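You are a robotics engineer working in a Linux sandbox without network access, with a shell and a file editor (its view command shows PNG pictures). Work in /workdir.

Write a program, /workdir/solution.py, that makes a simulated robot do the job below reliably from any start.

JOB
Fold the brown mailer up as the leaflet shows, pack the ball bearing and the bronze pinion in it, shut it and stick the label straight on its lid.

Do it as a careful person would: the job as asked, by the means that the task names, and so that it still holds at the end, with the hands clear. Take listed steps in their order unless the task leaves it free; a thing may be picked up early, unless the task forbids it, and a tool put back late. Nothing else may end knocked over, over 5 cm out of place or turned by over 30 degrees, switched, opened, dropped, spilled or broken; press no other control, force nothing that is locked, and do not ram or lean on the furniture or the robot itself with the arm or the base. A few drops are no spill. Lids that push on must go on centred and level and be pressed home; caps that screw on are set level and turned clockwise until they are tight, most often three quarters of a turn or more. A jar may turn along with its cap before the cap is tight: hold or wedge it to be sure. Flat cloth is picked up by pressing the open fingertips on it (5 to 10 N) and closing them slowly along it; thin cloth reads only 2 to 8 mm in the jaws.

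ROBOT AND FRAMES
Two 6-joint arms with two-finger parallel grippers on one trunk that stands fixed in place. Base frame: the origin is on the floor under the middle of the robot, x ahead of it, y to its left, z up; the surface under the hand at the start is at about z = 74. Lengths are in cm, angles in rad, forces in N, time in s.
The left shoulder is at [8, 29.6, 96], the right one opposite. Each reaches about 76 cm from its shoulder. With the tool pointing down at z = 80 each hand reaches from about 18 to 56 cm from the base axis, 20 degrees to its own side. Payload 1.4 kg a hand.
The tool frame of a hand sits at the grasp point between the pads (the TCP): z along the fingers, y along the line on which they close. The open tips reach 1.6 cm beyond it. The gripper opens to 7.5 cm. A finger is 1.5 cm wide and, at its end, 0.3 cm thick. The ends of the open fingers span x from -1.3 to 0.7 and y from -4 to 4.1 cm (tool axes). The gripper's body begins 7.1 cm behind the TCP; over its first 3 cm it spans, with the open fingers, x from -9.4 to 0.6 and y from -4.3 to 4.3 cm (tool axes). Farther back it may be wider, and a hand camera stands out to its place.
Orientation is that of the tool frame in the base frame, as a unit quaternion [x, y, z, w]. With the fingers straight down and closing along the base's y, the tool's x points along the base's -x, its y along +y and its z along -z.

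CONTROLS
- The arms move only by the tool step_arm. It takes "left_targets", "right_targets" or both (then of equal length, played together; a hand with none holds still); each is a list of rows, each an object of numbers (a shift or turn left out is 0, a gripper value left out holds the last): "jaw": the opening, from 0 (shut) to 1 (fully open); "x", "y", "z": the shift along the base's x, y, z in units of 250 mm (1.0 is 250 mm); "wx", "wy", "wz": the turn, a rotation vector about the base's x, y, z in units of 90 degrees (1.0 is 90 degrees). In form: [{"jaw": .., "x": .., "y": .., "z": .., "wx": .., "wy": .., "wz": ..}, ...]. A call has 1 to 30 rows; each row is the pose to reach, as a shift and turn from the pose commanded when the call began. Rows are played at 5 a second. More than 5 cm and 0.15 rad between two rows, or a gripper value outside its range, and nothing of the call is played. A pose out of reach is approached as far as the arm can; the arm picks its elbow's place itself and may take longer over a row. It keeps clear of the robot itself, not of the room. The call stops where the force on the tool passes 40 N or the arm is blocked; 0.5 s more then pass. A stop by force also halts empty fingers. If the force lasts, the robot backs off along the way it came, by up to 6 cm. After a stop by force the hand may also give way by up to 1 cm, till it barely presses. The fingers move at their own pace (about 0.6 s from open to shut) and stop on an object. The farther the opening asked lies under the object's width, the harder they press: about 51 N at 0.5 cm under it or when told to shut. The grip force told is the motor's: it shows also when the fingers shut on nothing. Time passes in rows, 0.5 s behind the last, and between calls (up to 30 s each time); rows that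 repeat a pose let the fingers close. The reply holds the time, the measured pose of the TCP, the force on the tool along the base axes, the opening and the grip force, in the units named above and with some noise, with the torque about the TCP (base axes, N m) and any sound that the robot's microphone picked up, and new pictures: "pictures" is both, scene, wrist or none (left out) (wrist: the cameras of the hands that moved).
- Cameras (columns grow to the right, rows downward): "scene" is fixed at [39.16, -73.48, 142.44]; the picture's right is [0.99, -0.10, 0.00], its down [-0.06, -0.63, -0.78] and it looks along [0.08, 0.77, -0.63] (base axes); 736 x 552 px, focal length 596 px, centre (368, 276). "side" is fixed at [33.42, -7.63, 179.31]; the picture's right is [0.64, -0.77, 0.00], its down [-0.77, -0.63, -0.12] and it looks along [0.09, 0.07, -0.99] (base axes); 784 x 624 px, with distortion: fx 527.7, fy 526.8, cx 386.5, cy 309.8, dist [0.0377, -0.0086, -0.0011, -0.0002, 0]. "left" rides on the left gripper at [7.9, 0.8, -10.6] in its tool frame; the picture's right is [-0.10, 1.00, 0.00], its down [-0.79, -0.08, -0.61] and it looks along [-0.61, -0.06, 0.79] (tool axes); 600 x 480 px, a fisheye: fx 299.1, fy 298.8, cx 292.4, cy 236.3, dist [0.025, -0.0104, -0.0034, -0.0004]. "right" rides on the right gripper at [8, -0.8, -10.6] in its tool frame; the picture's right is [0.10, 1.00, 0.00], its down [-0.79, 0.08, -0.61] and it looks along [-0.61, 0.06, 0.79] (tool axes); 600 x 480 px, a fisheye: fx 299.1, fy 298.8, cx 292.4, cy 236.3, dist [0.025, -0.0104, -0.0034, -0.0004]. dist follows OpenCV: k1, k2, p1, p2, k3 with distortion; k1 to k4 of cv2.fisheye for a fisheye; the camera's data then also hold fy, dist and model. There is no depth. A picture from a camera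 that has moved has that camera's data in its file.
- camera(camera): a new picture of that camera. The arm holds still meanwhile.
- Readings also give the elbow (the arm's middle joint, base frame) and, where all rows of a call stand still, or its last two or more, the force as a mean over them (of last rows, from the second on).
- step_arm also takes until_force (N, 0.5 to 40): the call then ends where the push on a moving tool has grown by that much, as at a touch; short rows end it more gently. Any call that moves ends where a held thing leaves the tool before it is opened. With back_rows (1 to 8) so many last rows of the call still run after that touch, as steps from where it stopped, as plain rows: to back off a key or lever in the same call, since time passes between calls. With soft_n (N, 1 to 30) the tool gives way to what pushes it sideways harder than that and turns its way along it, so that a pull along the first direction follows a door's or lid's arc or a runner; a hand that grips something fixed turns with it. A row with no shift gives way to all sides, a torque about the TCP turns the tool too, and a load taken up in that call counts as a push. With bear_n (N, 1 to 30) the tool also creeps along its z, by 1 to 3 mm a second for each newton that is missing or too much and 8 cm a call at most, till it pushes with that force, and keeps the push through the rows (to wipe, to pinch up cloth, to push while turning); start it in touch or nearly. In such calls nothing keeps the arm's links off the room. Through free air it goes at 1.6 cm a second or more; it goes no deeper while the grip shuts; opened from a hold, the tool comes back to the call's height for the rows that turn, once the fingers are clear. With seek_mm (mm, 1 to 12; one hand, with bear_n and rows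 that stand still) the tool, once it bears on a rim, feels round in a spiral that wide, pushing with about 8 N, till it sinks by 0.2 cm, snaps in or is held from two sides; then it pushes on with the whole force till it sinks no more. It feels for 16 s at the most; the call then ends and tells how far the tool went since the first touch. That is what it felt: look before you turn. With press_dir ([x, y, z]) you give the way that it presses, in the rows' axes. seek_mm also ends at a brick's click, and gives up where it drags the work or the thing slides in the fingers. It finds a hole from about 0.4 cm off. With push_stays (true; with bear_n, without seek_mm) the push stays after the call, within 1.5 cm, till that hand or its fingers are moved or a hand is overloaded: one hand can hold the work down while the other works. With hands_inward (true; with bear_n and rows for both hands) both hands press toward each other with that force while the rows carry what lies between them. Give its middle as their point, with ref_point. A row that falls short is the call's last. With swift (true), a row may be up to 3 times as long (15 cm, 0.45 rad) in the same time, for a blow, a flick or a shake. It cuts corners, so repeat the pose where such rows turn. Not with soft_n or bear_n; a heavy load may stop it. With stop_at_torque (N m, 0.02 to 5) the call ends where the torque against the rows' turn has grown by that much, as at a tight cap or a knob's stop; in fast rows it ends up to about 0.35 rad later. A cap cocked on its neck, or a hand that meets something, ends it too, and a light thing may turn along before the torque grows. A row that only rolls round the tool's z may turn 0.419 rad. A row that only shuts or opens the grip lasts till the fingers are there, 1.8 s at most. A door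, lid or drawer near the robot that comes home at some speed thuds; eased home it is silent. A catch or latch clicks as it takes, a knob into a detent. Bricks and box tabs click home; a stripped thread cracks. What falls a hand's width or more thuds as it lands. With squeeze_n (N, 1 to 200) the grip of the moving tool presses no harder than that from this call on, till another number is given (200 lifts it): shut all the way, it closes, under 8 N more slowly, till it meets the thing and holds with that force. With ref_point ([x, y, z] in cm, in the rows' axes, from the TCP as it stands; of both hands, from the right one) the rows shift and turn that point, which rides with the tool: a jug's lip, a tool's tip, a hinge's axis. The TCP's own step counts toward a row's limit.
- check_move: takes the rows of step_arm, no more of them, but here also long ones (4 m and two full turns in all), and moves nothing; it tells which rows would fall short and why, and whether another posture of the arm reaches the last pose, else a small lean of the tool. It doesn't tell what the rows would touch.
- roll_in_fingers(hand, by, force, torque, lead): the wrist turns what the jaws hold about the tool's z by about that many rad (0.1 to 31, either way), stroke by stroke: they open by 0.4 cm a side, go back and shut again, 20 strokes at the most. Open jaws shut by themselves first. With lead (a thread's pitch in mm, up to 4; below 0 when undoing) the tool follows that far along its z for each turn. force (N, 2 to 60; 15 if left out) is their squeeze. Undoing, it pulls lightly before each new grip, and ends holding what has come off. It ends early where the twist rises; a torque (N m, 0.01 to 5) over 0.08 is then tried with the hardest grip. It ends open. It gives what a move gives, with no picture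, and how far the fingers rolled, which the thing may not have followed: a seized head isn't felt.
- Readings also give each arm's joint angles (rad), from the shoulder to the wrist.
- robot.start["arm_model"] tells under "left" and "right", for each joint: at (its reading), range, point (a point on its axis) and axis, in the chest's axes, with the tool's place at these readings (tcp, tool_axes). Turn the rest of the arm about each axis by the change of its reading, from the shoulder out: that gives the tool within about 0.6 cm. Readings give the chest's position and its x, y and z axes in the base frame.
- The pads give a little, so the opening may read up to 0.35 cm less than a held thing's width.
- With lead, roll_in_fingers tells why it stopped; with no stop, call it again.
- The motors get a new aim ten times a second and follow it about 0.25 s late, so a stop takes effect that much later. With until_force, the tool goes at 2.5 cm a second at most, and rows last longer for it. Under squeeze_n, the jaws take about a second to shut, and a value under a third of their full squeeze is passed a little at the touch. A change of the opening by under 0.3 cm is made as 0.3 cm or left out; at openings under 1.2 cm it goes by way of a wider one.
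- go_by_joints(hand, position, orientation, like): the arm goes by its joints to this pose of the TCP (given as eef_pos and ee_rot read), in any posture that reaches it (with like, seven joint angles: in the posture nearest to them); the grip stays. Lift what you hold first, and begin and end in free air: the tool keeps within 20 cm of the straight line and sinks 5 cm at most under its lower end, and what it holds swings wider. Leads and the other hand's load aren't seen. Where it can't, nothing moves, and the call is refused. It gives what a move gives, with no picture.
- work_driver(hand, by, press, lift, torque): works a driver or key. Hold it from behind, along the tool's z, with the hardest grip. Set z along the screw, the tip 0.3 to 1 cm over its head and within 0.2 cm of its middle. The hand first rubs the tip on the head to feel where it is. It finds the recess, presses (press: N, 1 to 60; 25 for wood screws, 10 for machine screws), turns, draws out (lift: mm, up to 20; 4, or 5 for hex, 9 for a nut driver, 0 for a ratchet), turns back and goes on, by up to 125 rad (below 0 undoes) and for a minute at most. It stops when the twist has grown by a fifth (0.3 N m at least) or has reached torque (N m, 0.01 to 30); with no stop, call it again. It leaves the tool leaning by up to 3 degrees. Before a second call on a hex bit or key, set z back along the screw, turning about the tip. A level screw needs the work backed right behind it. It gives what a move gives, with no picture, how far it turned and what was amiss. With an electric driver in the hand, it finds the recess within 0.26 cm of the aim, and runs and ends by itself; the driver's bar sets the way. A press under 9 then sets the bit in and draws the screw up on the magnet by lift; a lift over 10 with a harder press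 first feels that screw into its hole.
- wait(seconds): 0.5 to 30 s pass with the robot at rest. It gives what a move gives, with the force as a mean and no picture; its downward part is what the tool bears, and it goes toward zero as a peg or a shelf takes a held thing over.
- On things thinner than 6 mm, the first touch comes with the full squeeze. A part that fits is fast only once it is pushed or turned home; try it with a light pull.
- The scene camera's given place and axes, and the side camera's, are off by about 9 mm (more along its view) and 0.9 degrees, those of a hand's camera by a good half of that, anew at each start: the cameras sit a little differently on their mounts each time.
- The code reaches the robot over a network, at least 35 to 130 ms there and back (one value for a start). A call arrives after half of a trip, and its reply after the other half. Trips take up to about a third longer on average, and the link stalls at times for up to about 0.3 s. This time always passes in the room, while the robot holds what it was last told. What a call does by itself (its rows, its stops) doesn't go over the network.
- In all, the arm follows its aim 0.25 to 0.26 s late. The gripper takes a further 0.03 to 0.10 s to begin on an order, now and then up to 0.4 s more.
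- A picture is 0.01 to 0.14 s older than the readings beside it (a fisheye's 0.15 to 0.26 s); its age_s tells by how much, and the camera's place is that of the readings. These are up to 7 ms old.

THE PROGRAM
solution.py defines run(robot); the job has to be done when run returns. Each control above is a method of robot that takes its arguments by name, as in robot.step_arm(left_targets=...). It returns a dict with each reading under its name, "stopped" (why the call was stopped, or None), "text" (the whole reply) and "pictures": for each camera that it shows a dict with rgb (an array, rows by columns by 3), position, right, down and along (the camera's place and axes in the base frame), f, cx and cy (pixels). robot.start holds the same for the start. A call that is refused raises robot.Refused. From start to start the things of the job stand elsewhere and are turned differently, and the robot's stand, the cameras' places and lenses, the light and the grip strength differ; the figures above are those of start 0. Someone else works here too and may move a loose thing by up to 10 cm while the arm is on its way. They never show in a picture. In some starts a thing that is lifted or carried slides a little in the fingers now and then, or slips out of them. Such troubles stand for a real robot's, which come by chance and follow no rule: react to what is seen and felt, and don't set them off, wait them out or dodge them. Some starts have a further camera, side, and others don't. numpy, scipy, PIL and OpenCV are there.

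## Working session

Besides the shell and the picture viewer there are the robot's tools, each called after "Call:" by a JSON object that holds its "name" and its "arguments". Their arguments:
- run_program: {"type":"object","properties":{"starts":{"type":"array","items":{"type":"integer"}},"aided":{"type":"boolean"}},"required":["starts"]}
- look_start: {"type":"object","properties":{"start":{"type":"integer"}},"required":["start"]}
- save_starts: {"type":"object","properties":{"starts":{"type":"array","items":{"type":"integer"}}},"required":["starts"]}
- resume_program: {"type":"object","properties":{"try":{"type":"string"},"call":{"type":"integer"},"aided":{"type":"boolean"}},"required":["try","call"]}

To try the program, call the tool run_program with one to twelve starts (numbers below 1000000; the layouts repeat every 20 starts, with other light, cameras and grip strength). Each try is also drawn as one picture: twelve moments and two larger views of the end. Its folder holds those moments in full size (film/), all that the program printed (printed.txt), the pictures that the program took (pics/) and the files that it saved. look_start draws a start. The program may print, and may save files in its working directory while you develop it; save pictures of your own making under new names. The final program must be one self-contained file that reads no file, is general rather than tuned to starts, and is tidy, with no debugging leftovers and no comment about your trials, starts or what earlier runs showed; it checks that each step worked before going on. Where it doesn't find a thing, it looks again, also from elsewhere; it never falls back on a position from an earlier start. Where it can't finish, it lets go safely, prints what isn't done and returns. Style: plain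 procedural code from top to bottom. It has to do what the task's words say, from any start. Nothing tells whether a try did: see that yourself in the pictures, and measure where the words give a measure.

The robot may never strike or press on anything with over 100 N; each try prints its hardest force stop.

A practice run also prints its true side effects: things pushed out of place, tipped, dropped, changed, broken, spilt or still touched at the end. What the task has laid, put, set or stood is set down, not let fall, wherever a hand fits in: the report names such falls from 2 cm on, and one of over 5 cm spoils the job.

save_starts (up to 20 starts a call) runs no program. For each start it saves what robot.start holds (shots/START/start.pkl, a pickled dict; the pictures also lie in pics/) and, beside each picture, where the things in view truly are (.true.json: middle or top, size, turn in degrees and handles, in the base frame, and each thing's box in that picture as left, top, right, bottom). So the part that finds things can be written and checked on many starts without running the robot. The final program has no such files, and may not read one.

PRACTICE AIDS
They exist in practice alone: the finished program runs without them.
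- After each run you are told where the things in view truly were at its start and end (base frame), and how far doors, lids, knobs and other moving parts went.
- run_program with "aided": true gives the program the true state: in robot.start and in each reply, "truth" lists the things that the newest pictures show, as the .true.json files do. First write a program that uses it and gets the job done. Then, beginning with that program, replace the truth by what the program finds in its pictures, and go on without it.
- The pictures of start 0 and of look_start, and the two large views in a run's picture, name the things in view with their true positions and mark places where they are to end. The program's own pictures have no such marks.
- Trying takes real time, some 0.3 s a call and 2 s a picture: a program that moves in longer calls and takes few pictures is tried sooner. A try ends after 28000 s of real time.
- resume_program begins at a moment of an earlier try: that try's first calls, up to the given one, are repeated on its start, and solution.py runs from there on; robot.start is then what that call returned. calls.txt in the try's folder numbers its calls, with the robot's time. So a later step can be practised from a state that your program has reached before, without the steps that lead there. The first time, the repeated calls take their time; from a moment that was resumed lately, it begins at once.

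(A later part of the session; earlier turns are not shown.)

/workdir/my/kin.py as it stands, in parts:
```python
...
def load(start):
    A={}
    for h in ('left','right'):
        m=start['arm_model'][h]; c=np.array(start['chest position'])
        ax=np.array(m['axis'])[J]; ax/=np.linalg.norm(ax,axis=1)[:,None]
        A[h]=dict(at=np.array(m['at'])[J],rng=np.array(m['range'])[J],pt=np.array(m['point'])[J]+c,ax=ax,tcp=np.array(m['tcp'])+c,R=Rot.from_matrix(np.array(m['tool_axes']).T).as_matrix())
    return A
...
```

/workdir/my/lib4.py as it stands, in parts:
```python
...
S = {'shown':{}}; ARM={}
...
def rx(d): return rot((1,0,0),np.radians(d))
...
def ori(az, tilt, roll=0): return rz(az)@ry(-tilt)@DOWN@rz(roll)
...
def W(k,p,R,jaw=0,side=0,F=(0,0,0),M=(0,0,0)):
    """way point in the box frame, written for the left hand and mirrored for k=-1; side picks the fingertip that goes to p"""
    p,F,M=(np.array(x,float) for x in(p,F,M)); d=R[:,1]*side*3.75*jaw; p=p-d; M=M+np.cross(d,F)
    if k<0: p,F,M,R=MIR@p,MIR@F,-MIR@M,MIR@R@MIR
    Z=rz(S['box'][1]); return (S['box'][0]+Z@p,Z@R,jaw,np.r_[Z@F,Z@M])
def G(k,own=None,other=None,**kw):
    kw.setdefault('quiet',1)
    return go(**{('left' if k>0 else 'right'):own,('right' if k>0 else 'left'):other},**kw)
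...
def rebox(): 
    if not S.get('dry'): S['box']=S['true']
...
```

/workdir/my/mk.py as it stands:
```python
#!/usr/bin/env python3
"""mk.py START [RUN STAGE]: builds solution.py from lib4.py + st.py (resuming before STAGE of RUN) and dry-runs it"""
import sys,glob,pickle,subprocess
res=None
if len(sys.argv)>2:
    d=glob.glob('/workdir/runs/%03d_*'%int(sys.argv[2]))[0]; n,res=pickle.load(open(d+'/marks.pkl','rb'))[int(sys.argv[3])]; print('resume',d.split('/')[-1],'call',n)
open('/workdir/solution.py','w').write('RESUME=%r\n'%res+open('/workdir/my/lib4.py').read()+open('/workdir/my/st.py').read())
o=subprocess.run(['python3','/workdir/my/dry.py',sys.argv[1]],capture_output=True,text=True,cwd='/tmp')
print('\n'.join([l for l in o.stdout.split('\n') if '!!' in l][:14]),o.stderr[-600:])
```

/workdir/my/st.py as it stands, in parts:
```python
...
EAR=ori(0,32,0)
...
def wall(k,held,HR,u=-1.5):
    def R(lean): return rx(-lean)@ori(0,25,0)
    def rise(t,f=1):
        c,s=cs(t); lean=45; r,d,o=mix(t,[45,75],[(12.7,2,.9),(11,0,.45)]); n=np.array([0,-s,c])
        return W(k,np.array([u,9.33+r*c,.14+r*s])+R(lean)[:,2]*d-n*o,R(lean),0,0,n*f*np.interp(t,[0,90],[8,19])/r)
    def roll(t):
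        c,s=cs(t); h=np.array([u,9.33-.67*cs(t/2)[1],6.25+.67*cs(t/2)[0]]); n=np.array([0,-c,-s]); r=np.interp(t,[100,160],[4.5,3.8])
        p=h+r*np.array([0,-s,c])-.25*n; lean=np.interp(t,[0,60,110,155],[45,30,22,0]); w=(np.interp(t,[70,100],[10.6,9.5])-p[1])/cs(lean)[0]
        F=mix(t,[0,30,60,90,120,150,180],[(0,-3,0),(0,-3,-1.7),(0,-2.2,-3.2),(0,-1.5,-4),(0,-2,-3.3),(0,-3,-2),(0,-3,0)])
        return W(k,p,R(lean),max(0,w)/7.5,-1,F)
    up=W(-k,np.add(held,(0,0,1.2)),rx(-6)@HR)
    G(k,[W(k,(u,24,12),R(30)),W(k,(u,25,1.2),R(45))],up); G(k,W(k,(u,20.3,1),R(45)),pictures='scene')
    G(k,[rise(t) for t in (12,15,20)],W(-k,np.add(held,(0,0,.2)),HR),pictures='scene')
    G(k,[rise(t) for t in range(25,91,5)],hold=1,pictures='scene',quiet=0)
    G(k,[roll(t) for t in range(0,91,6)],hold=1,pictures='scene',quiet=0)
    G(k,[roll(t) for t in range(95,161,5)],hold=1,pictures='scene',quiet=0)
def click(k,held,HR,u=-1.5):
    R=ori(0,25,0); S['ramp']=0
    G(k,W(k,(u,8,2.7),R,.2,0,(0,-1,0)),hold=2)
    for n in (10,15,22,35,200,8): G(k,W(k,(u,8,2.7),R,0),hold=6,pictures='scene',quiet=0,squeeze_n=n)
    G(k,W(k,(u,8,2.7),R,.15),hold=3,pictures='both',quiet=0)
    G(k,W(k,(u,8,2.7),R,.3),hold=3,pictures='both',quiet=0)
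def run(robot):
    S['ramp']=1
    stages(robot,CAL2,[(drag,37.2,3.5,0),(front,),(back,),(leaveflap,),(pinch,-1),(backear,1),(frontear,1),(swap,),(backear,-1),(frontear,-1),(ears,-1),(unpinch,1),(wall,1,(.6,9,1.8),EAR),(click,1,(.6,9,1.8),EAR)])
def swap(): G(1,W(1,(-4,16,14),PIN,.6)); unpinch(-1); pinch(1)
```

Call:
{"name": "resume_program", "arguments": {"try": "037_start2", "call": 69, "aided": true}}

```text
start 2: the program ran to its end; ended at 202 s after 9 calls; force stops 0; side effects: rp box right front ear is still touched; rp box right back ear is still touched; rp box left side is still touched; rp box left inner is still touched; picture: runs/038_start2/film.png
truly, at the start (base frame, cm): brown mailer middle [43.0, -0.7, 74.1], turned -83.0 degrees; ball bearing middle [45.4, 35.4, 76.0], turned -93.0 degrees; brown mailer inside top [43.4, -0.7, 74.3], turned -83.0 degrees; bronze pinion middle [55.4, 35.0, 76.0], turned -93.0 degrees; label middle [47.3, -33.3, 81.5], turned -70.0 degrees; brown mailer right front ear middle [35.6, -13.3, 74.1], turned to -0.0 degrees (shut 90.0, open 0.0); brown mailer front wall middle [34.1, -1.8, 74.1], turned to 0.0 degrees (shut 90.0, open 0.0); brown mailer right outer wall middle [44.4, -13.0, 74.1], turned to -0.0 degrees (shut 90.0, open 0.0); brown mailer right wall top middle [44.8, -16.4, 74.1], turned to 0.0 degrees (shut 90.0, open 0.0); brown mailer right inner wall middle [45.2, -19.7, 74.1], turned to 0.0 degrees (shut 90.0, open 0.0); brown mailer left front ear middle [32.9, 9.8, 74.1], turned to -0.0 degrees (shut 90.0, open 0.0); brown mailer right back ear middle [53.1, -11.2, 74.1], turned to 0.0 degrees (shut 90.0, open 0.0); brown mailer back wall middle [51.9, 0.3, 74.1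], turned to -0.0 degrees (shut 90.0, open 0.0); brown mailer left outer wall middle [41.5, 11.6, 74.1], turned to -0.0 degrees (shut 90.0, open 0.0); label feeder middle [51.5, -31.7, 77.7], turned -70.0 degrees; brown mailer left wall top middle [41.1, 15.0, 74.1], turned to 0.0 degrees (shut 90.0, open 0.0)
truly, at the end (base frame, cm): brown mailer middle [36.7, 2.3, 74.1], turned -91.0 degrees; ball bearing middle [45.4, 35.4, 76.0], turned -93.0 degrees; brown mailer inside top [37.1, 2.3, 74.3], turned -91.0 degrees; bronze pinion middle [55.4, 35.0, 76.0], turned -93.0 degrees; label middle [47.3, -33.3, 81.5], turned -70.0 degrees; brown mailer left inner wall middle [36.8, 10.0, 77.6], turned to 81.1 degrees (shut 90.0, open 0.0); brown mailer left front ear middle [33.3, 11.3, 77.2], turned to 89.4 degrees (shut 90.0, open 0.0); brown mailer left outer wall middle [36.8, 11.7, 77.2], turned to 88.5 degrees (shut 90.0, open 0.0); brown mailer left wall top middle [36.8, 11.4, 80.3], turned to 79.4 degrees (shut 90.0, open 0.0); brown mailer right front ear middle [33.1, -6.5, 77.2], turned to 92.9 degrees (shut 90.0, open 0.0); brown mailer right back ear middle [40.1, -6.7, 77.3], turned to 92.4 degrees (shut 90.0, open 0.0); brown mailer right outer wall middle [36.5, -10.1, 74.2], turned to 0.8 degrees (shut 90.0, open 0.0); brown mailer left back ear middle [40.4, 11.2, 77.3], turned to 89.3 degrees (shut 90.0, open 0.0); brown mailer right wall top middle [36.5, -13.5, 74.2], turned to 0.4 degrees (shut 90.0, open 0.0); brown mailer front wall middle [30.6, 2.4, 77.2], turned to 86.3 degrees (shut 90.0, open 0.0); brown mailer back wall middle [42.9, 2.2, 77.2], turned to 84.7 degrees (shut 90.0, open 0.0)
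truly, parts that move: brown mailer right front ear turns from 90 (shut) to 0 (open) degrees: -0 at the start, -0 to 93.5 on the way, 92.9 at the end; brown mailer front wall turns from 90 (shut) to 0 (open) degrees: 0 at the start, 0 to 86.5 on the way, 86.3 at the end; brown mailer right outer wall turns from 90 (shut) to 0 (open) degrees: -0 at the start, -0 to 1.7 on the way, 0.8 at the end; brown mailer right wall top turns from 90 (shut) to 0 (open) degrees: 0 at the start, -0.2 to 0.4 on the way, 0.4 at the end; brown mailer right inner wall turns from 90 (shut) to 0 (open) degrees: 0 at the start, 0 to 0.3 on the way, 0.3 at the end; brown mailer left front ear turns from 90 (shut) to 0 (open) degrees: -0 at the start, -0 to 90.1 on the way, 89.4 at the end; brown mailer right back ear turns from 90 (shut) to 0 (open) degrees: 0 at the start, 0 to 92.9 on the way, 92.4 at the end; brown mailer back wall turns from 90 (shut) to 0 (open) degrees: -0 at the start, -0 to 92.1 on the way, 84.7 at the end
== 13 click 1 @ 69
71 l [-1.5  8.   2.7] got [-1.8  7.4  3. ] F [-2.9, 2.4, 3.8] 1.89
   TRUE [36.7, 2.0, 74.2] -1 t0 li=75 lfe=90 lo=90 lt=89 rfe=93 rbe=93 lbe=90 F=86 B=85 
72 l [-1.5  8.   2.7] got [-1.8  7.4  3. ] F [-3.3, 2.5, 3.6] 1.89
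   TRUE [36.7, 2.1, 74.2] -1 t0 
73 l [-1.5  8.   2.7] got [-1.8  7.4  3. ] F [-2.3, 3.0, 5.4] 1.83
   TRUE [36.7, 2.1, 74.2] -1 t0 li=77 
74 l [-1.5  8.   2.7] got [-1.8  7.4  3. ] F [-1.9, 2.4, 4.9] 1.74
   TRUE [36.7, 2.1, 74.2] -1 t0 li=81 lt=84 
75 l [-1.5  8.   2.7] got [-1.7  7.4  3. ] F [-3.7, 4.7, 8.3] 1.62
   TRUE [36.7, 2.0, 74.2] -1 t0 li=87 lt=80 
76 l [-1.5  8.   2.7] got [-1.7  7.4  3. ] F [-3.0, 1.9, 5.4] 1.68
   TRUE [36.7, 2.0, 74.2] -1 t0 
77 l [-1.5  8.   2.7] got [-1.7  7.5  3. ] F [-1.2, 1.0, 1.8] 1.68
   TRUE [36.7, 2.0, 74.2] -1 t0 
78 l [-1.5  8.   2.7] got [-1.8  7.5  3. ] F [-1.5, 0.9, 1.2] 2.23
   TRUE [36.7, 2.3, 74.1] -1 t0 li=81
```

```bash
cd /workdir && python3 - <<'E'
s=open('my/st.py').read()
a=s.index('def click(k,'); b=s.index('def run(robot):')
new='''def click(k,held,HR,u=-1.5):
    R=ori(0,25,0); S['ramp']=0
    G(k,W(k,(u,7.9,2.7),R,.32,0,(0,0,-2)),hold=2); G(k,W(k,(u,7.9,.8),R,.32,0,(0,0,-2)),hold=2,step=.5,pictures='scene',quiet=0)
    for n in (25,200,8): G(k,W(k,(u,8.4,.8),R,0),hold=6,pictures='scene',quiet=0,squeeze_n=n)
    G(k,W(k,(u,8.4,.8),R,.15),hold=3,pictures='scene',quiet=0)
    G(k,W(k,(u,8.4,.8),R,.3),hold=3,pictures='both',quiet=0)
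'''
s=s[:a]+new+s[b:]
open('my/st.py','w').write(s)
E
python3 my/mk.py 2 37 13
```

```text
resume 037_start2 call 69
 
```

Call:
{"name": "resume_program", "arguments": {"try": "037_start2", "call": 69, "aided": true}}

```text
start 2: the program ran to its end; ended at 198 s after 7 calls; force stops 0; side effects: rp box right front ear is still touched; rp box right back ear is still touched; picture: runs/039_start2/film.png
truly, at the start (base frame, cm): brown mailer middle [43.0, -0.7, 74.1], turned -83.0 degrees; ball bearing middle [45.4, 35.4, 76.0], turned -93.0 degrees; brown mailer inside top [43.4, -0.7, 74.3], turned -83.0 degrees; bronze pinion middle [55.4, 35.0, 76.0], turned -93.0 degrees; label middle [47.3, -33.3, 81.5], turned -70.0 degrees; brown mailer right front ear middle [35.6, -13.3, 74.1], turned to -0.0 degrees (shut 90.0, open 0.0); brown mailer front wall middle [34.1, -1.8, 74.1], turned to 0.0 degrees (shut 90.0, open 0.0); brown mailer right outer wall middle [44.4, -13.0, 74.1], turned to -0.0 degrees (shut 90.0, open 0.0); brown mailer right wall top middle [44.8, -16.4, 74.1], turned to 0.0 degrees (shut 90.0, open 0.0); brown mailer right inner wall middle [45.2, -19.7, 74.1], turned to 0.0 degrees (shut 90.0, open 0.0); brown mailer left front ear middle [32.9, 9.8, 74.1], turned to -0.0 degrees (shut 90.0, open 0.0); brown mailer right back ear middle [53.1, -11.2, 74.1], turned to 0.0 degrees (shut 90.0, open 0.0); brown mailer back wall middle [51.9, 0.3, 74.1], turned to -0.0 degrees (shut 90.0, open 0.0); brown mailer left outer wall middle [41.5, 11.6, 74.1], turned to -0.0 degrees (shut 90.0, open 0.0); label feeder middle [51.5, -31.7, 77.7], turned -70.0 degrees; brown mailer left wall top middle [41.1, 15.0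, 74.1], turned to 0.0 degrees (shut 90.0, open 0.0)
truly, at the end (base frame, cm): brown mailer middle [36.9, 2.3, 74.2], turned -92.0 degrees; ball bearing middle [45.4, 35.4, 76.0], turned -93.0 degrees; brown mailer inside top [37.3, 2.3, 74.3], turned -92.0 degrees; bronze pinion middle [55.4, 35.0, 76.0], turned -93.0 degrees; label middle [47.3, -33.3, 81.5], turned -70.0 degrees; brown mailer left outer wall middle [37.1, 11.7, 77.2], turned to 89.7 degrees (shut 90.0, open 0.0); brown mailer left inner wall middle [37.1, 11.0, 77.4], turned to 104.7 degrees (shut 90.0, open 0.0); brown mailer left front ear middle [33.7, 11.4, 77.2], turned to 89.5 degrees (shut 90.0, open 0.0); brown mailer right front ear middle [33.1, -6.5, 77.3], turned to 91.8 degrees (shut 90.0, open 0.0); brown mailer left wall top middle [37.1, 11.3, 80.3], turned to 74.4 degrees (shut 90.0, open 0.0); brown mailer right back ear middle [40.2, -6.7, 77.4], turned to 91.5 degrees (shut 90.0, open 0.0); brown mailer right outer wall middle [36.5, -10.1, 74.3], turned to 0.8 degrees (shut 90.0, open 0.0); brown mailer left back ear middle [40.7, 11.2, 77.3], turned to 89.5 degrees (shut 90.0, open 0.0); brown mailer right wall top middle [36.4, -13.5, 74.3], turned to 0.4 degrees (shut 90.0, open 0.0); brown mailer front wall middle [30.8, 2.5, 77.2], turned to 86.3 degrees (shut 90.0, open 0.0); brown mailer right inner wall middle [36.3, -16.8, 74.4], turned to 0.3 degrees (shut 90.0, open 0.0)
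truly, parts that move: brown mailer right front ear turns from 90 (shut) to 0 (open) degrees: -0 at the start, -0 to 93.4 on the way, 91.8 at the end; brown mailer front wall turns from 90 (shut) to 0 (open) degrees: 0 at the start, 0 to 86.4 on the way, 86.3 at the end; brown mailer right outer wall turns from 90 (shut) to 0 (open) degrees: -0 at the start, -0 to 0.8 on the way, 0.8 at the end; brown mailer right wall top turns from 90 (shut) to 0 (open) degrees: 0 at the start, 0 to 0.4 on the way, 0.4 at the end; brown mailer right inner wall turns from 90 (shut) to 0 (open) degrees: 0 at the start, 0 to 0.3 on the way, 0.3 at the end; brown mailer left front ear turns from 90 (shut) to 0 (open) degrees: -0 at the start, -0 to 89.6 on the way, 89.5 at the end; brown mailer right back ear turns from 90 (shut) to 0 (open) degrees: 0 at the start, 0 to 92.8 on the way, 91.5 at the end; brown mailer back wall turns from 90 (shut) to 0 (open) degrees: -0 at the start, -0 to 84.7 on the way, 84.7 at the end
== 13 click 1 @ 69
71 l [-1.5  7.9  0.8] got [-1.4  7.5  1.4] F [-1.5, 0.2, 9.5] 2.42
   TRUE [36.8, 2.3, 74.2] -1 t0 li=70 lo=89 lfe=89 lt=92 rfe=92 rbe=92 lbe=90 F=86 
72 l [-1.5  8.4  0.8] got [-1.2  8.   1.5] F [-0.5, -2.0, 5.0] 0.88
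   TRUE [36.8, 2.3, 74.2] -2 t0 li=109 lt=71 
73 l [-1.5  8.4  0.8] got [-1.2  8.   1.5] F [-0.5, -2.1, 5.0] 0.86
   TRUE [36.9, 2.3, 74.2] -2 t0 
74 l [-1.5  8.4  0.8] got [-1.2  8.   1.5] F [1.0, -1.3, 5.4] 0.92
   TRUE [36.9, 2.3, 74.2] -2 t0 
75 l [-1.5  8.4  0.8] got [-1.3  7.9  1.5] F [-0.1, 0.6, -0.2] 1.11
   TRUE [36.9, 2.3, 74.2] -2 t0 li=105 lt=74 
76 l [-1.5  8.4  0.8] got [-1.3  7.9  1.5] F [-0.4, 0.5, 0.0] 2.23
   TRUE [36.9, 2.3, 74.2] -2 t0
```

```bash
cd /workdir
tail -8 runs/039_start2/calls.txt | cut -c1-400; python3 - <<'E'
import pickle
L=pickle.load(open('runs/039_start2/log.pkl','rb'))
for r in L['log']: print([k for k in r if not k.startswith(('left','right','chest'))], r['left_grip_force'])
E
python3 my/mont.py 39 'left|scene' -3: 3 .8
```

```text
69 184.8 s step_arm
70 186.0 s step_arm
71 187.8 s step_arm
72 189.8 s step_arm
73 191.8 s step_arm
74 193.8 s step_arm
75 196.0 s step_arm
76 197.6 s step_arm
['stopped', 't', 'truth', 'pictures', 'way'] 5.1
['stopped', 't', 'truth', 'pictures', 'way'] 24.8
['stopped', 't', 'truth', 'pictures', 'way'] 54.2
['stopped', 't', 'truth', 'pictures', 'way'] 8.9
['stopped', 't', 'truth', 'pictures', 'way'] 0.0
['stopped', 't', 'truth', 'pictures', 'way'] 0.2
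/workdir/runs/039_start2 8
(442, 1767, 3)
```

View /workdir/my/a.png

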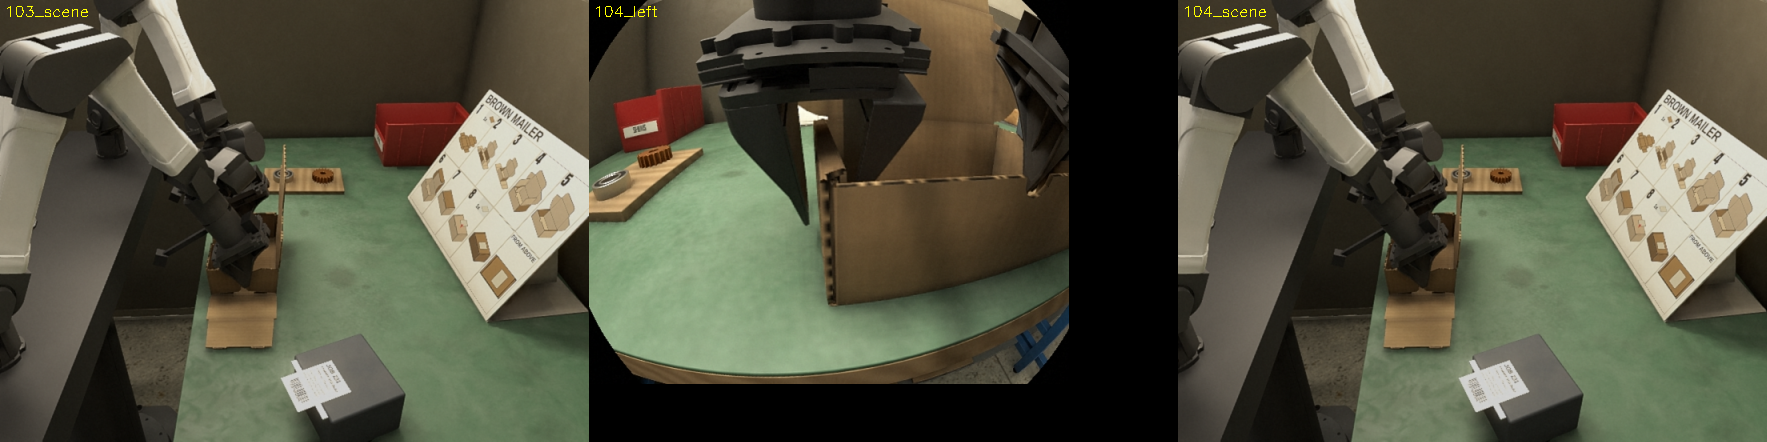

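```bash
cd /workdir && python3 - <<'E'
s=open('my/st.py').read()
b=s.index('def run(robot):')
new='''def press(k):
    R=ori(0,25,0); rebox(); S['ramp']=1
    G(k,W(k,(-1.5,9,9),R,.3)); R=rx(-35)@ori(0,20,0); G(k,W(k,(0,7.8,8),R,0),hold=2,squeeze_n=200)
    R=ori(0,20,0); G(k,W(k,(0,8.9,7.5),R,0))
    for n in (3,8,14,22): G(k,W(k,(0,8.9,6.3),R,0,0,(0,0,-n)),hold=2,step=.5,pictures='both',quiet=0)
    G(k,[W(k,(0,8.9,6.3),R),W(k,(0,8.9,8),R)],pictures='both')
'''
s=s[:b]+new+s[b:]
s=s.replace("(click,1,(.6,9,1.8),EAR)","(click,1,(.6,9,1.8),EAR),(press,1)")
open('my/st.py','w').write(s)
E
python3 my/mk.py 2 39 14
```

```text
resume 039_start2 call 76
 
```

Call:
{"name": "resume_program", "arguments": {"try": "039_start2", "call": 76, "aided": true}}

```text
start 2: the program ran to its end; ended at 210 s after 8 calls; force stops 0; side effects: rp box right front ear is still touched; rp box right back ear is still touched; picture: runs/040_start2/film.png
truly, at the start (base frame, cm): brown mailer middle [43.0, -0.7, 74.1], turned -83.0 degrees; ball bearing middle [45.4, 35.4, 76.0], turned -93.0 degrees; brown mailer inside top [43.4, -0.7, 74.3], turned -83.0 degrees; bronze pinion middle [55.4, 35.0, 76.0], turned -93.0 degrees; label middle [47.3, -33.3, 81.5], turned -70.0 degrees; brown mailer right front ear middle [35.6, -13.3, 74.1], turned to -0.0 degrees (shut 90.0, open 0.0); brown mailer front wall middle [34.1, -1.8, 74.1], turned to 0.0 degrees (shut 90.0, open 0.0); brown mailer right outer wall middle [44.4, -13.0, 74.1], turned to -0.0 degrees (shut 90.0, open 0.0); brown mailer right wall top middle [44.8, -16.4, 74.1], turned to 0.0 degrees (shut 90.0, open 0.0); brown mailer right inner wall middle [45.2, -19.7, 74.1], turned to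 0.0 degrees (shut 90.0, open 0.0); brown mailer left front ear middle [32.9, 9.8, 74.1], turned to -0.0 degrees (shut 90.0, open 0.0); brown mailer right back ear middle [53.1, -11.2, 74.1], turned to 0.0 degrees (shut 90.0, open 0.0); brown mailer back wall middle [51.9, 0.3, 74.1], turned to -0.0 degrees (shut 90.0, open 0.0); brown mailer left outer wall middle [41.5, 11.6, 74.1], turned to -0.0 degrees (shut 90.0, open 0.0); label feeder middle [51.5, -31.7, 77.7], turned -70.0 degrees; brown mailer left wall top middle [41.1, 15.0, 74.1], turned to 0.0 degrees (shut 90.0, open 0.0)
truly, at the end (base frame, cm): brown mailer middle [36.9, 2.3, 74.2], turned -92.0 degrees; ball bearing middle [45.4, 35.4, 76.0], turned -93.0 degrees; brown mailer inside top [37.3, 2.3, 74.3], turned -92.0 degrees; bronze pinion middle [55.4, 35.0, 76.0], turned -93.0 degrees; label middle [47.3, -33.3, 81.5], turned -70.0 degrees; brown mailer left wall top middle [37.1, 11.4, 80.3], turned to 90.1 degrees (shut 90.0, open 0.0); brown mailer right front ear middle [33.1, -6.5, 77.3], turned to 91.7 degrees (shut 90.0, open 0.0); brown mailer right back ear middle [40.2, -6.7, 77.4], turned to 91.4 degrees (shut 90.0, open 0.0); brown mailer right outer wall middle [36.5, -10.1, 74.3], turned to 0.8 degrees (shut 90.0, open 0.0); brown mailer left inner wall middle [37.1, 11.0, 77.3], turned to 89.2 degrees (shut 90.0, open 0.0); brown mailer left outer wall middle [37.1, 11.7, 77.2], turned to 89.5 degrees (shut 90.0, open 0.0); brown mailer left front ear middle [33.7, 11.5, 77.2], turned to 89.5 degrees (shut 90.0, open 0.0); brown mailer left back ear middle [40.7, 11.3, 77.3], turned to 89.5 degrees (shut 90.0, open 0.0); brown mailer right wall top middle [36.4, -13.4, 74.3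], turned to 0.4 degrees (shut 90.0, open 0.0); brown mailer left lid wing middle [44.1, 12.6, 86.0], turned to 0.0 degrees (shut 90.0, open 0.0); brown mailer right inner wall middle [36.3, -16.8, 74.4], turned to 0.3 degrees (shut 90.0, open 0.0)
truly, parts that move: brown mailer right front ear turns from 90 (shut) to 0 (open) degrees: -0 at the start, -0 to 93.4 on the way, 91.7 at the end; brown mailer front wall turns from 90 (shut) to 0 (open) degrees: 0 at the start, 0 to 86.4 on the way, 86.3 at the end; brown mailer right outer wall turns from 90 (shut) to 0 (open) degrees: -0 at the start, -0 to 0.8 on the way, 0.8 at the end; brown mailer right wall top turns from 90 (shut) to 0 (open) degrees: 0 at the start, 0 to 0.4 on the way, 0.4 at the end; brown mailer right inner wall turns from 90 (shut) to 0 (open) degrees: 0 at the start, 0 to 0.3 on the way, 0.3 at the end; brown mailer left front ear turns from 90 (shut) to 0 (open) degrees: -0 at the start, -0 to 90 on the way, 89.5 at the end; brown mailer right back ear turns from 90 (shut) to 0 (open) degrees: 0 at the start, 0 to 92.8 on the way, 91.4 at the end; brown mailer back wall turns from 90 (shut) to 0 (open) degrees: -0 at the start, -0 to 84.7 on the way, 84.7 at the end
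== 14 press 1 @ 76
80 l [0.  8.9 6.3] got [-0.3  8.9  6.4] F [0.1, -0.7, 9.8] heard: click, click
   TRUE [36.9, 2.3, 74.2] -2 t0 lt=80 li=99 
81 l [0.  8.9 6.3] got [-0.3  8.9  6.3] F [0.0, -0.8, 14.8]
   TRUE [36.9, 2.3, 74.2] -2 t0 
82 l [0.  8.9 6.3] got [-0.3  8.9  6.2] F [-0.4, 0.3, 17.2]
   TRUE [36.9, 2.3, 74.2] -2 t0 lt=86 li=94 
83 l [0.  8.9 6.3] got [-0.7  9.   5.9] F [-1.0, 1.0, 23.3]
   TRUE [36.8, 2.3, 74.2] -2 t0 lt=91 li=89 
   TRUE [36.9, 2.3, 74.2] -2 t0
```

```bash
cd /workdir
python3 - <<'E'
s=open('my/st.py').read()
a=s.index('def click(k,'); b=s.index('def run(robot):')
new='''WALL=ori(0,25,0)
def click(k,u=-1.5):
    G(k,W(k,(u,7.9,.4),WALL,.42,0,(0,0,-7)),hold=2,step=.5,quiet=0); S['ramp']=0
    G(k,W(k,(u,8.6,.5),WALL,0,0,(0,0,-2)),hold=6,pictures='scene',quiet=0,squeeze_n=200); S['ramp']=1
    G(k,W(k,(u,9,.6),WALL,.25),hold=3,pictures='scene')
def press(k):
    rebox(); G(k,W(k,(-1,9,8),WALL,.25)); G(k,W(k,(0,8.9,7.5),WALL,0),hold=2)
    G(k,[W(k,(0,8.9,6.4),WALL),W(k,(0,8.9,6.3),WALL,0,0,(0,0,-20))],hold=2,step=.5,pictures='scene',quiet=0)
    G(k,[W(k,(0,8.9,6.3),WALL),W(k,(0,8.9,8),WALL)],pictures='scene')
HELD=(-1,9,2.5)
def take(k):
    G(k,W(k,(-1,9,8),WALL,.35),hold=2); G(k,W(k,HELD,WALL,.35)); G(k,W(k,HELD,WALL,0),hold=4,quiet=0)
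    G(k,None,W(-k,(.6,9,1.8),EAR,.3),hold=3); G(k,None,[W(-k,(-1,9,9),EAR,.3),W(-k,(-1.5,16,12),EAR,0)],pictures='scene'); rebox()
'''
s=s[:a]+new+s[b:]
s=s.replace("(click,1,(.6,9,1.8),EAR),(press,1)","(click,1),(press,1),(take,1),(wall,-1,HELD,WALL),(click,-1),(press,-1)")
s=s.replace("r=np.interp(t,[100,160],[4.5,3.8])","r=4.5").replace("range(95,161,5)","range(95,156,5)")
open('my/st.py','w').write(s)
E
python3 my/mk.py 2 37 12
```

```text
resume 037_start2 call 63
 
```

Call:
{"name": "resume_program", "arguments": {"try": "037_start2", "call": 63, "aided": true}}

```text
start 2: the program ran to its end; ended at 232 s after 31 calls; force stops 0; side effects: rp box left side is still touched; rp box left inner is still touched; picture: runs/041_start2/film.png
truly, at the start (base frame, cm): brown mailer middle [43.0, -0.7, 74.1], turned -83.0 degrees; ball bearing middle [45.4, 35.4, 76.0], turned -93.0 degrees; brown mailer inside top [43.4, -0.7, 74.3], turned -83.0 degrees; bronze pinion middle [55.4, 35.0, 76.0], turned -93.0 degrees; label middle [47.3, -33.3, 81.5], turned -70.0 degrees; brown mailer right front ear middle [35.6, -13.3, 74.1], turned to -0.0 degrees (shut 90.0, open 0.0); brown mailer front wall middle [34.1, -1.8, 74.1], turned to 0.0 degrees (shut 90.0, open 0.0); brown mailer right outer wall middle [44.4, -13.0, 74.1], turned to -0.0 degrees (shut 90.0, open 0.0); brown mailer right wall top middle [44.8, -16.4, 74.1], turned to 0.0 degrees (shut 90.0, open 0.0); brown mailer right inner wall middle [45.2, -19.7, 74.1], turned to 0.0 degrees (shut 90.0, open 0.0); brown mailer left front ear middle [32.9, 9.8, 74.1], turned to -0.0 degrees (shut 90.0, open 0.0); brown mailer right back ear middle [53.1, -11.2, 74.1], turned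 to 0.0 degrees (shut 90.0, open 0.0); brown mailer back wall middle [51.9, 0.3, 74.1], turned to -0.0 degrees (shut 90.0, open 0.0); brown mailer left outer wall middle [41.5, 11.6, 74.1], turned to -0.0 degrees (shut 90.0, open 0.0); label feeder middle [51.5, -31.7, 77.7], turned -70.0 degrees; brown mailer left wall top middle [41.1, 15.0, 74.1], turned to 0.0 degrees (shut 90.0, open 0.0)
truly, at the end (base frame, cm): brown mailer middle [36.9, 3.1, 74.2], turned -91.0 degrees; ball bearing middle [45.4, 35.4, 76.0], turned -93.0 degrees; brown mailer inside top [37.3, 3.1, 74.4], turned -91.0 degrees; bronze pinion middle [55.4, 35.0, 76.0], turned -93.0 degrees; label middle [47.3, -33.3, 81.5], turned -70.0 degrees; brown mailer left front ear middle [33.6, 12.2, 77.4], turned to 89.6 degrees (shut 90.0, open 0.0); brown mailer left inner wall middle [37.1, 11.8, 77.6], turned to 111.2 degrees (shut 90.0, open 0.0); brown mailer left outer wall middle [37.1, 12.4, 77.4], turned to 90.0 degrees (shut 90.0, open 0.0); brown mailer right wall top middle [36.6, -6.0, 80.4], turned to 69.9 degrees (shut 90.0, open 0.0); brown mailer left wall top middle [37.1, 12.1, 80.5], turned to 68.8 degrees (shut 90.0, open 0.0); brown mailer left back ear middle [40.6, 12.0, 77.4], turned to 89.6 degrees (shut 90.0, open 0.0); brown mailer right inner wall middle [36.6, -5.4, 77.5], turned to 106.8 degrees (shut 90.0, open 0.0); brown mailer right outer wall middle [36.6, -6.2, 77.2], turned to 89.7 degrees (shut 90.0, open 0.0); brown mailer right front ear middle [33.1, -5.8, 77.2], turned to 89.5 degrees (shut 90.0, open 0.0); brown mailer right back ear middle [40.1, -6.0, 77.3], turned to 89.5 degrees (shut 90.0, open 0.0); brown mailer right lid wing middle [43.4, -7.6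, 86.1], turned to 0.1 degrees (shut 90.0, open 0.0)
truly, parts that move: brown mailer right front ear turns from 90 (shut) to 0 (open) degrees: -0 at the start, -0 to 93.3 on the way, 89.5 at the end; brown mailer front wall turns from 90 (shut) to 0 (open) degrees: 0 at the start, 0 to 86.5 on the way, 86.2 at the end; brown mailer right outer wall turns from 90 (shut) to 0 (open) degrees: -0 at the start, -0 to 90 on the way, 89.7 at the end; brown mailer right wall top turns from 90 (shut) to 0 (open) degrees: 0 at the start, -0.2 to 95.6 on the way, 69.9 at the end; brown mailer right inner wall turns from 90 (shut) to 0 (open) degrees: 0 at the start, 0 to 111.2 on the way, 106.8 at the end; brown mailer left front ear turns from 90 (shut) to 0 (open) degrees: -0 at the start, -0 to 89.9 on the way, 89.6 at the end; brown mailer right back ear turns from 90 (shut) to 0 (open) degrees: 0 at the start, 0 to 92.7 on the way, 89.5 at the end; brown mailer back wall turns from 90 (shut) to 0 (open) degrees: -0 at the start, -0 to 92.1 on the way, 84.6 at the end
== 12 wall 1 @ 63
   TRUE [37.4, 2.1, 75.8] -3 t5 rfe=91 rbe=91 F=86 B=85 
   TRUE [37.6, 2.7, 74.2] -5 t0 rfe=88 rbe=88 li=8 lt=9 lo=15 
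67 l [-1.5  9.8 11.1] got [-1.7  9.5 11.3] F [1.5, 1.3, -0.8]
   TRUE [36.9, 2.3, 74.3] 0 t0 rfe=93 rbe=93 lo=82 lfe=88 lbe=88 
68 l [-1.5  7.1  5.7] got [-2.   6.8  5.2] F [-0.9, 0.8, 1.2] 6.22
   TRUE [36.7, 2.1, 74.2] 0 t0 lt=80 li=12 lo=89 
69 l [-1.5  8.   2.4] got [-1.7  7.   2.5] F [-2.4, 1.9, 3.3] 2.92
   TRUE [36.7, 2.1, 74.2] 0 t0 li=60 lt=94 
== 13 click 1 @ 69
70 l [-1.5  7.9  0.4] got [-2.1  8.1  0.1] F [-0.6, 1.9, 7.4] 3.15
71 l [-1.5  8.6  0.5] got [-1.8  8.5  0.3] F [0.1, -3.7, 0.7] 0.84
   TRUE [36.7, 2.7, 74.2] -2 t0 li=110 rfe=91 rbe=91 lt=70 
   TRUE [36.8, 2.8, 74.2] -2 t0 
== 14 press 1 @ 72
75 l [0.  8.9 6.3] got [-0.4  8.9  6.2] F [-0.8, 1.0, 23.6]
   TRUE [36.8, 2.9, 74.2] -2 t0 li=108 
   TRUE [36.8, 2.9, 74.2] -2 t0 
== 15 take 1 @ 76
79 l [-1.   9.   2.5] got [-1.2  8.9  2.3] F [-0.2, 1.0, 1.8] 0.84
   TRUE [36.8, 2.8, 74.2] -2 t0 li=110 rfe=86 
== 16 wall -1 @ 81
   TRUE [36.8, 3.3, 75.9] -2 t5 ro=2 
   TRUE [37.1, 3.2, 74.4] -1 t0 ri=7 rt=8 ro=13 
85 r [-1.5 -9.8 11.1] got [-1.3 -9.5 11.4] F [-2.1, -1.9, 1.2]
   TRUE [36.8, 3.3, 74.3] -2 t1 rfe=89 ro=84 
86 r [-1.5 -7.1  5.7] got [-1.9 -6.9  5.3] F [-1.4, -1.3, 2.1] 6.05
   TRUE [36.8, 3.5, 74.2] -2 t1 rt=81 ri=12 ro=88 
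87 r [-1.5 -8.   2.4] got [-1.8 -7.3  2.7] F [-2.5, -4.5, 2.8] 2.92
   TRUE [36.9, 3.6, 74.3] -1 t1 ri=57 rt=95 lbe=90 
== 17 click -1 @ 87
88 r [-1.5 -7.9  0.4] got [-1.9 -7.6  0.2] F [-0.9, 0.6, 7.8] 3.19
89 r [-1.5 -8.6  0.5] got [-1.8 -8.3  0.4] F [-1.0, 3.0, 0.9] 0.84
   TRUE [36.9, 3.4, 74.2] -2 t0 ro=90 ri=111 rt=69 
   TRUE [37.0, 3.2, 74.3] -2 t1 ri=107 
== 18 press -1 @ 90
93 r [-0.  -8.9  6.3] got [-0.4 -8.9  6.1] F [0.0, -0.7, 22.6]
   TRUE [36.8, 3.1, 74.2] -1 t0 rt=71 
   TRUE [36.9, 3.1, 74.2] -1 t0
```

```bash
cd /workdir && cat > my/t14.py <<'E'
import pickle,sys,glob,numpy as np
for run in sys.argv[2:]:
    L=pickle.load(open(glob.glob('/workdir/runs/%03d_*/log.pkl'%int(run))[0],'rb'))
    for r in L['log']:
        T={t['name'][13:]:t.get('now') for t in r['truth']}
        for s in sys.argv[1].split(','):
            a=[T.get(s+x) for x in(' outer wall',' wall top',' inner wall')]
            if None in a or a[2]<60: continue
            c=np.radians(np.cumsum(a)); v=9.33+np.cos(c)@[6.11,.67,6.2]; z=np.sin(c)@[6.11,.67,6.2]
            print(run,round(r['t'],1),s,a,'tab v %.2f z %.2f'%(v,z),T.get('front wall'),T.get('back wall'),T.get(s+' front ear'),T.get(s+' back ear'),r[s+'_width'],r.get('heard',''))
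E
python3 my/t14.py left 38 39 40; python3 my/t14.py left,right 41 | head -30
```

```text
38 188.0 left [89.7, 88.6, 74.7] tab v 6.88 z 0.20 86.4 84.7 89.5 89.5 1.89 
38 190.0 left [89.6, 88.7, 74.8] tab v 6.90 z 0.20 86.4 84.7 89.5 89.5 1.89 
38 192.0 left [89.8, 87.2, 76.6] tab v 6.93 z 0.20 86.4 84.7 89.5 89.5 1.83 
38 194.0 left [90.3, 83.6, 81.2] tab v 7.04 z 0.19 86.4 84.7 89.8 89.9 1.74 
38 196.0 left [90.4, 79.6, 87.1] tab v 7.24 z 0.18 86.3 84.7 90.1 90.1 1.62 
38 198.0 left [89.9, 80.3, 86.5] tab v 7.25 z 0.19 86.3 84.7 89.6 89.6 1.68 
38 199.8 left [89.8, 80.3, 86.6] tab v 7.26 z 0.19 86.3 84.7 89.5 89.5 1.68 
38 202.2 left [88.5, 79.4, 81.4] tab v 6.64 z 0.45 86.3 84.7 89.4 89.3 2.23 
39 187.8 left [89.1, 92.5, 70.1] tab v 6.81 z 0.20 86.3 None 89.4 89.9 2.42 
39 189.8 left [89.9, 70.9, 109.2] tab v 8.71 z 0.13 86.3 None 89.6 89.6 0.88 
39 191.8 left [89.9, 71.1, 109.0] tab v 8.71 z 0.13 86.3 None 89.5 89.5 0.86 
39 193.8 left [89.9, 72.2, 107.9] tab v 8.70 z 0.12 86.3 None 89.6 89.6 0.92 
39 196.0 left [89.7, 73.9, 105.2] tab v 8.59 z 0.10 86.3 None 89.5 89.5 1.11 
39 197.6 left [89.7, 74.4, 104.7] tab v 8.59 z 0.09 86.3 None 89.5 89.5 2.23 
40 204.5 left [89.8, 80.5, 98.7] tab v 8.58 z 0.02 None None 89.5 89.5 0.0 click, click
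40 205.8 left [90.0, 81.9, 97.4] tab v 8.59 z 0.00 None None 89.6 89.6 0.0 
40 207.2 left [90.2, 85.5, 94.0] tab v 8.61 z -0.04 None None 89.7 89.7 0.0 
40 208.6 left [90.4, 91.3, 89.2] tab v 8.72 z -0.11 None None 90.0 90.0 0.0 
40 210.4 left [89.5, 90.1, 89.2] tab v 8.58 z -0.08 None None 89.5 89.5 0.0 
41 189.0 left [90.0, 69.9, 110.2] tab v 8.71 z 0.14 86.2 None 89.6 89.6 0.84 
41 190.4 left [89.9, 69.4, 109.2] tab v 8.55 z 0.15 86.2 None 89.5 89.5 1.85 
41 195.2 left [89.8, 70.0, 108.4] tab v 8.53 z 0.14 None None 89.5 89.5 0.0 
41 196.8 left [89.8, 69.7, 108.7] tab v 8.53 z 0.15 None None 89.5 89.5 0.0 
41 203.9 left [90.0, 69.6, 110.5] tab v 8.71 z 0.14 86.2 84.6 89.6 89.6 0.84 
41 207.3 left [90.0, 69.5, 110.6] tab v 8.71 z 0.14 86.2 84.6 89.6 89.6 0.84 
41 208.5 left [90.2, 69.7, 110.4] tab v 8.71 z 0.14 86.2 84.6 89.7 89.7 0.84 
41 212.2 left [90.0, 69.5, 110.6] tab v 8.71 z 0.14 86.2 None 89.6 89.6 0.84 
41 216.7 left [90.2, 69.7, 110.4] tab v 8.71 z 0.14 86.2 None 89.8 89.8 0.84 
41 220.1 left [90.3, 69.9, 110.2] tab v 8.71 z 0.14 86.2 None 89.9 89.9 0.84 
41 224.1 left [90.2, 69.5, 110.5] tab v 8.70 z 0.14 86.2 None 89.7 89.7 0.84 
41 224.1 right [90.0, 68.9, 111.2] tab v 8.72 z 0.15 86.2 None 89.6 89.6 0.84 
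41 225.5 left [90.0, 69.2, 110.9] tab v 8.71 z 0.15 86.2 None 89.6 89.6 0.84 
41 225.5 right [89.7, 69.7, 107.3] tab v 8.38 z 0.16 86.2 None 89.5 89.5 1.85 
41 230.3 left [90.0, 68.8, 111.2] tab v 8.71 z 0.15 None None 89.6 89.6 0.84 
41 230.3 right [89.7, 70.6, 106.2] tab v 8.35 z 0.15 None None 89.5 89.5 0.0 
41 231.9 left [90.0, 68.8, 111.2] tab v 8.71 z 0.15 None None 89.6 89.6 0.84 
41 231.9 right [89.7, 69.9, 106.8] tab v 8.34 z 0.16 None None 89.5 89.5 0.0 
```

```bash
cd /workdir
python3 - <<'E'
s=open('my/st.py').read()
a=s.index('def click(k,'); b=s.index('def run(robot):')
new='''def click(k,u=-1.5):
    G(k,W(k,(u,7.9,.5),WALL,.42,0,(0,0,-5)),hold=2,step=.5); S['ramp']=0
    G(k,W(k,(u,8.6,.5),WALL,0,0,(0,0,-1)),hold=4,pictures='scene',quiet=0,squeeze_n=200)
def press(k):
    rebox(); R=ori(0,50,0); d=R@np.array([.5,0,-8.7])
    G(k,W(k,(-1.5,9,.8),WALL,.17),hold=2); G(k,[W(k,(0,9,2),ori(0,35,0),.17),W(k,(2.5,9,2.2),R,.17)],pictures='scene')
    G(k,W(k,(2.5,9,2.2),R,0),hold=5,squeeze_n=10,pictures='both',quiet=0)
    for n in (8,16,24): F=np.array([0,0,-n]); G(k,W(k,(2.5,9,1.2),R,0,0,F,np.cross(d,F)),hold=2,step=.5,pictures='both',quiet=0)
    G(k,W(k,(2.5,9,1.5),R,0),hold=1); G(k,W(k,(2.5,9,1.5),R,.25),hold=3,pictures='scene',squeeze_n=200); S['ramp']=1
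HELD=(-1,9,2.5)
def take(k):
    G(k,W(k,HELD,WALL,.25)); G(k,W(k,HELD,WALL,0),hold=4,quiet=0)
    G(k,None,W(-k,(.6,9,1.8),EAR,.3),hold=3); G(k,None,[W(-k,(-1,9,9),EAR,.3),W(-k,(-1.5,16,12),EAR,0)],pictures='scene'); rebox()
'''
s=s[:a]+new+s[b:]
open('my/st.py','w').write(s)
E
python3 my/mk.py 2 41 13
```

```text
resume 041_start2 call 69
!! call 77 left platform 0.4 2 cam
!! call 78 left platform 1.7 0 cam
!! call 97 right platform 0.7 3 cam
!! call 98 right platform 1.8 0 cam 
```

```bash
cd /workdir && sed -i 's/for n in (8,16,24): F=/for n in (5,10,15,19): F=/' my/st.py && python3 my/mk.py 2 41 13
```

```text
resume 041_start2 call 69
!! call 78 left platform 1.7 0 cam
!! call 99 right platform 1.8 0 cam 
```

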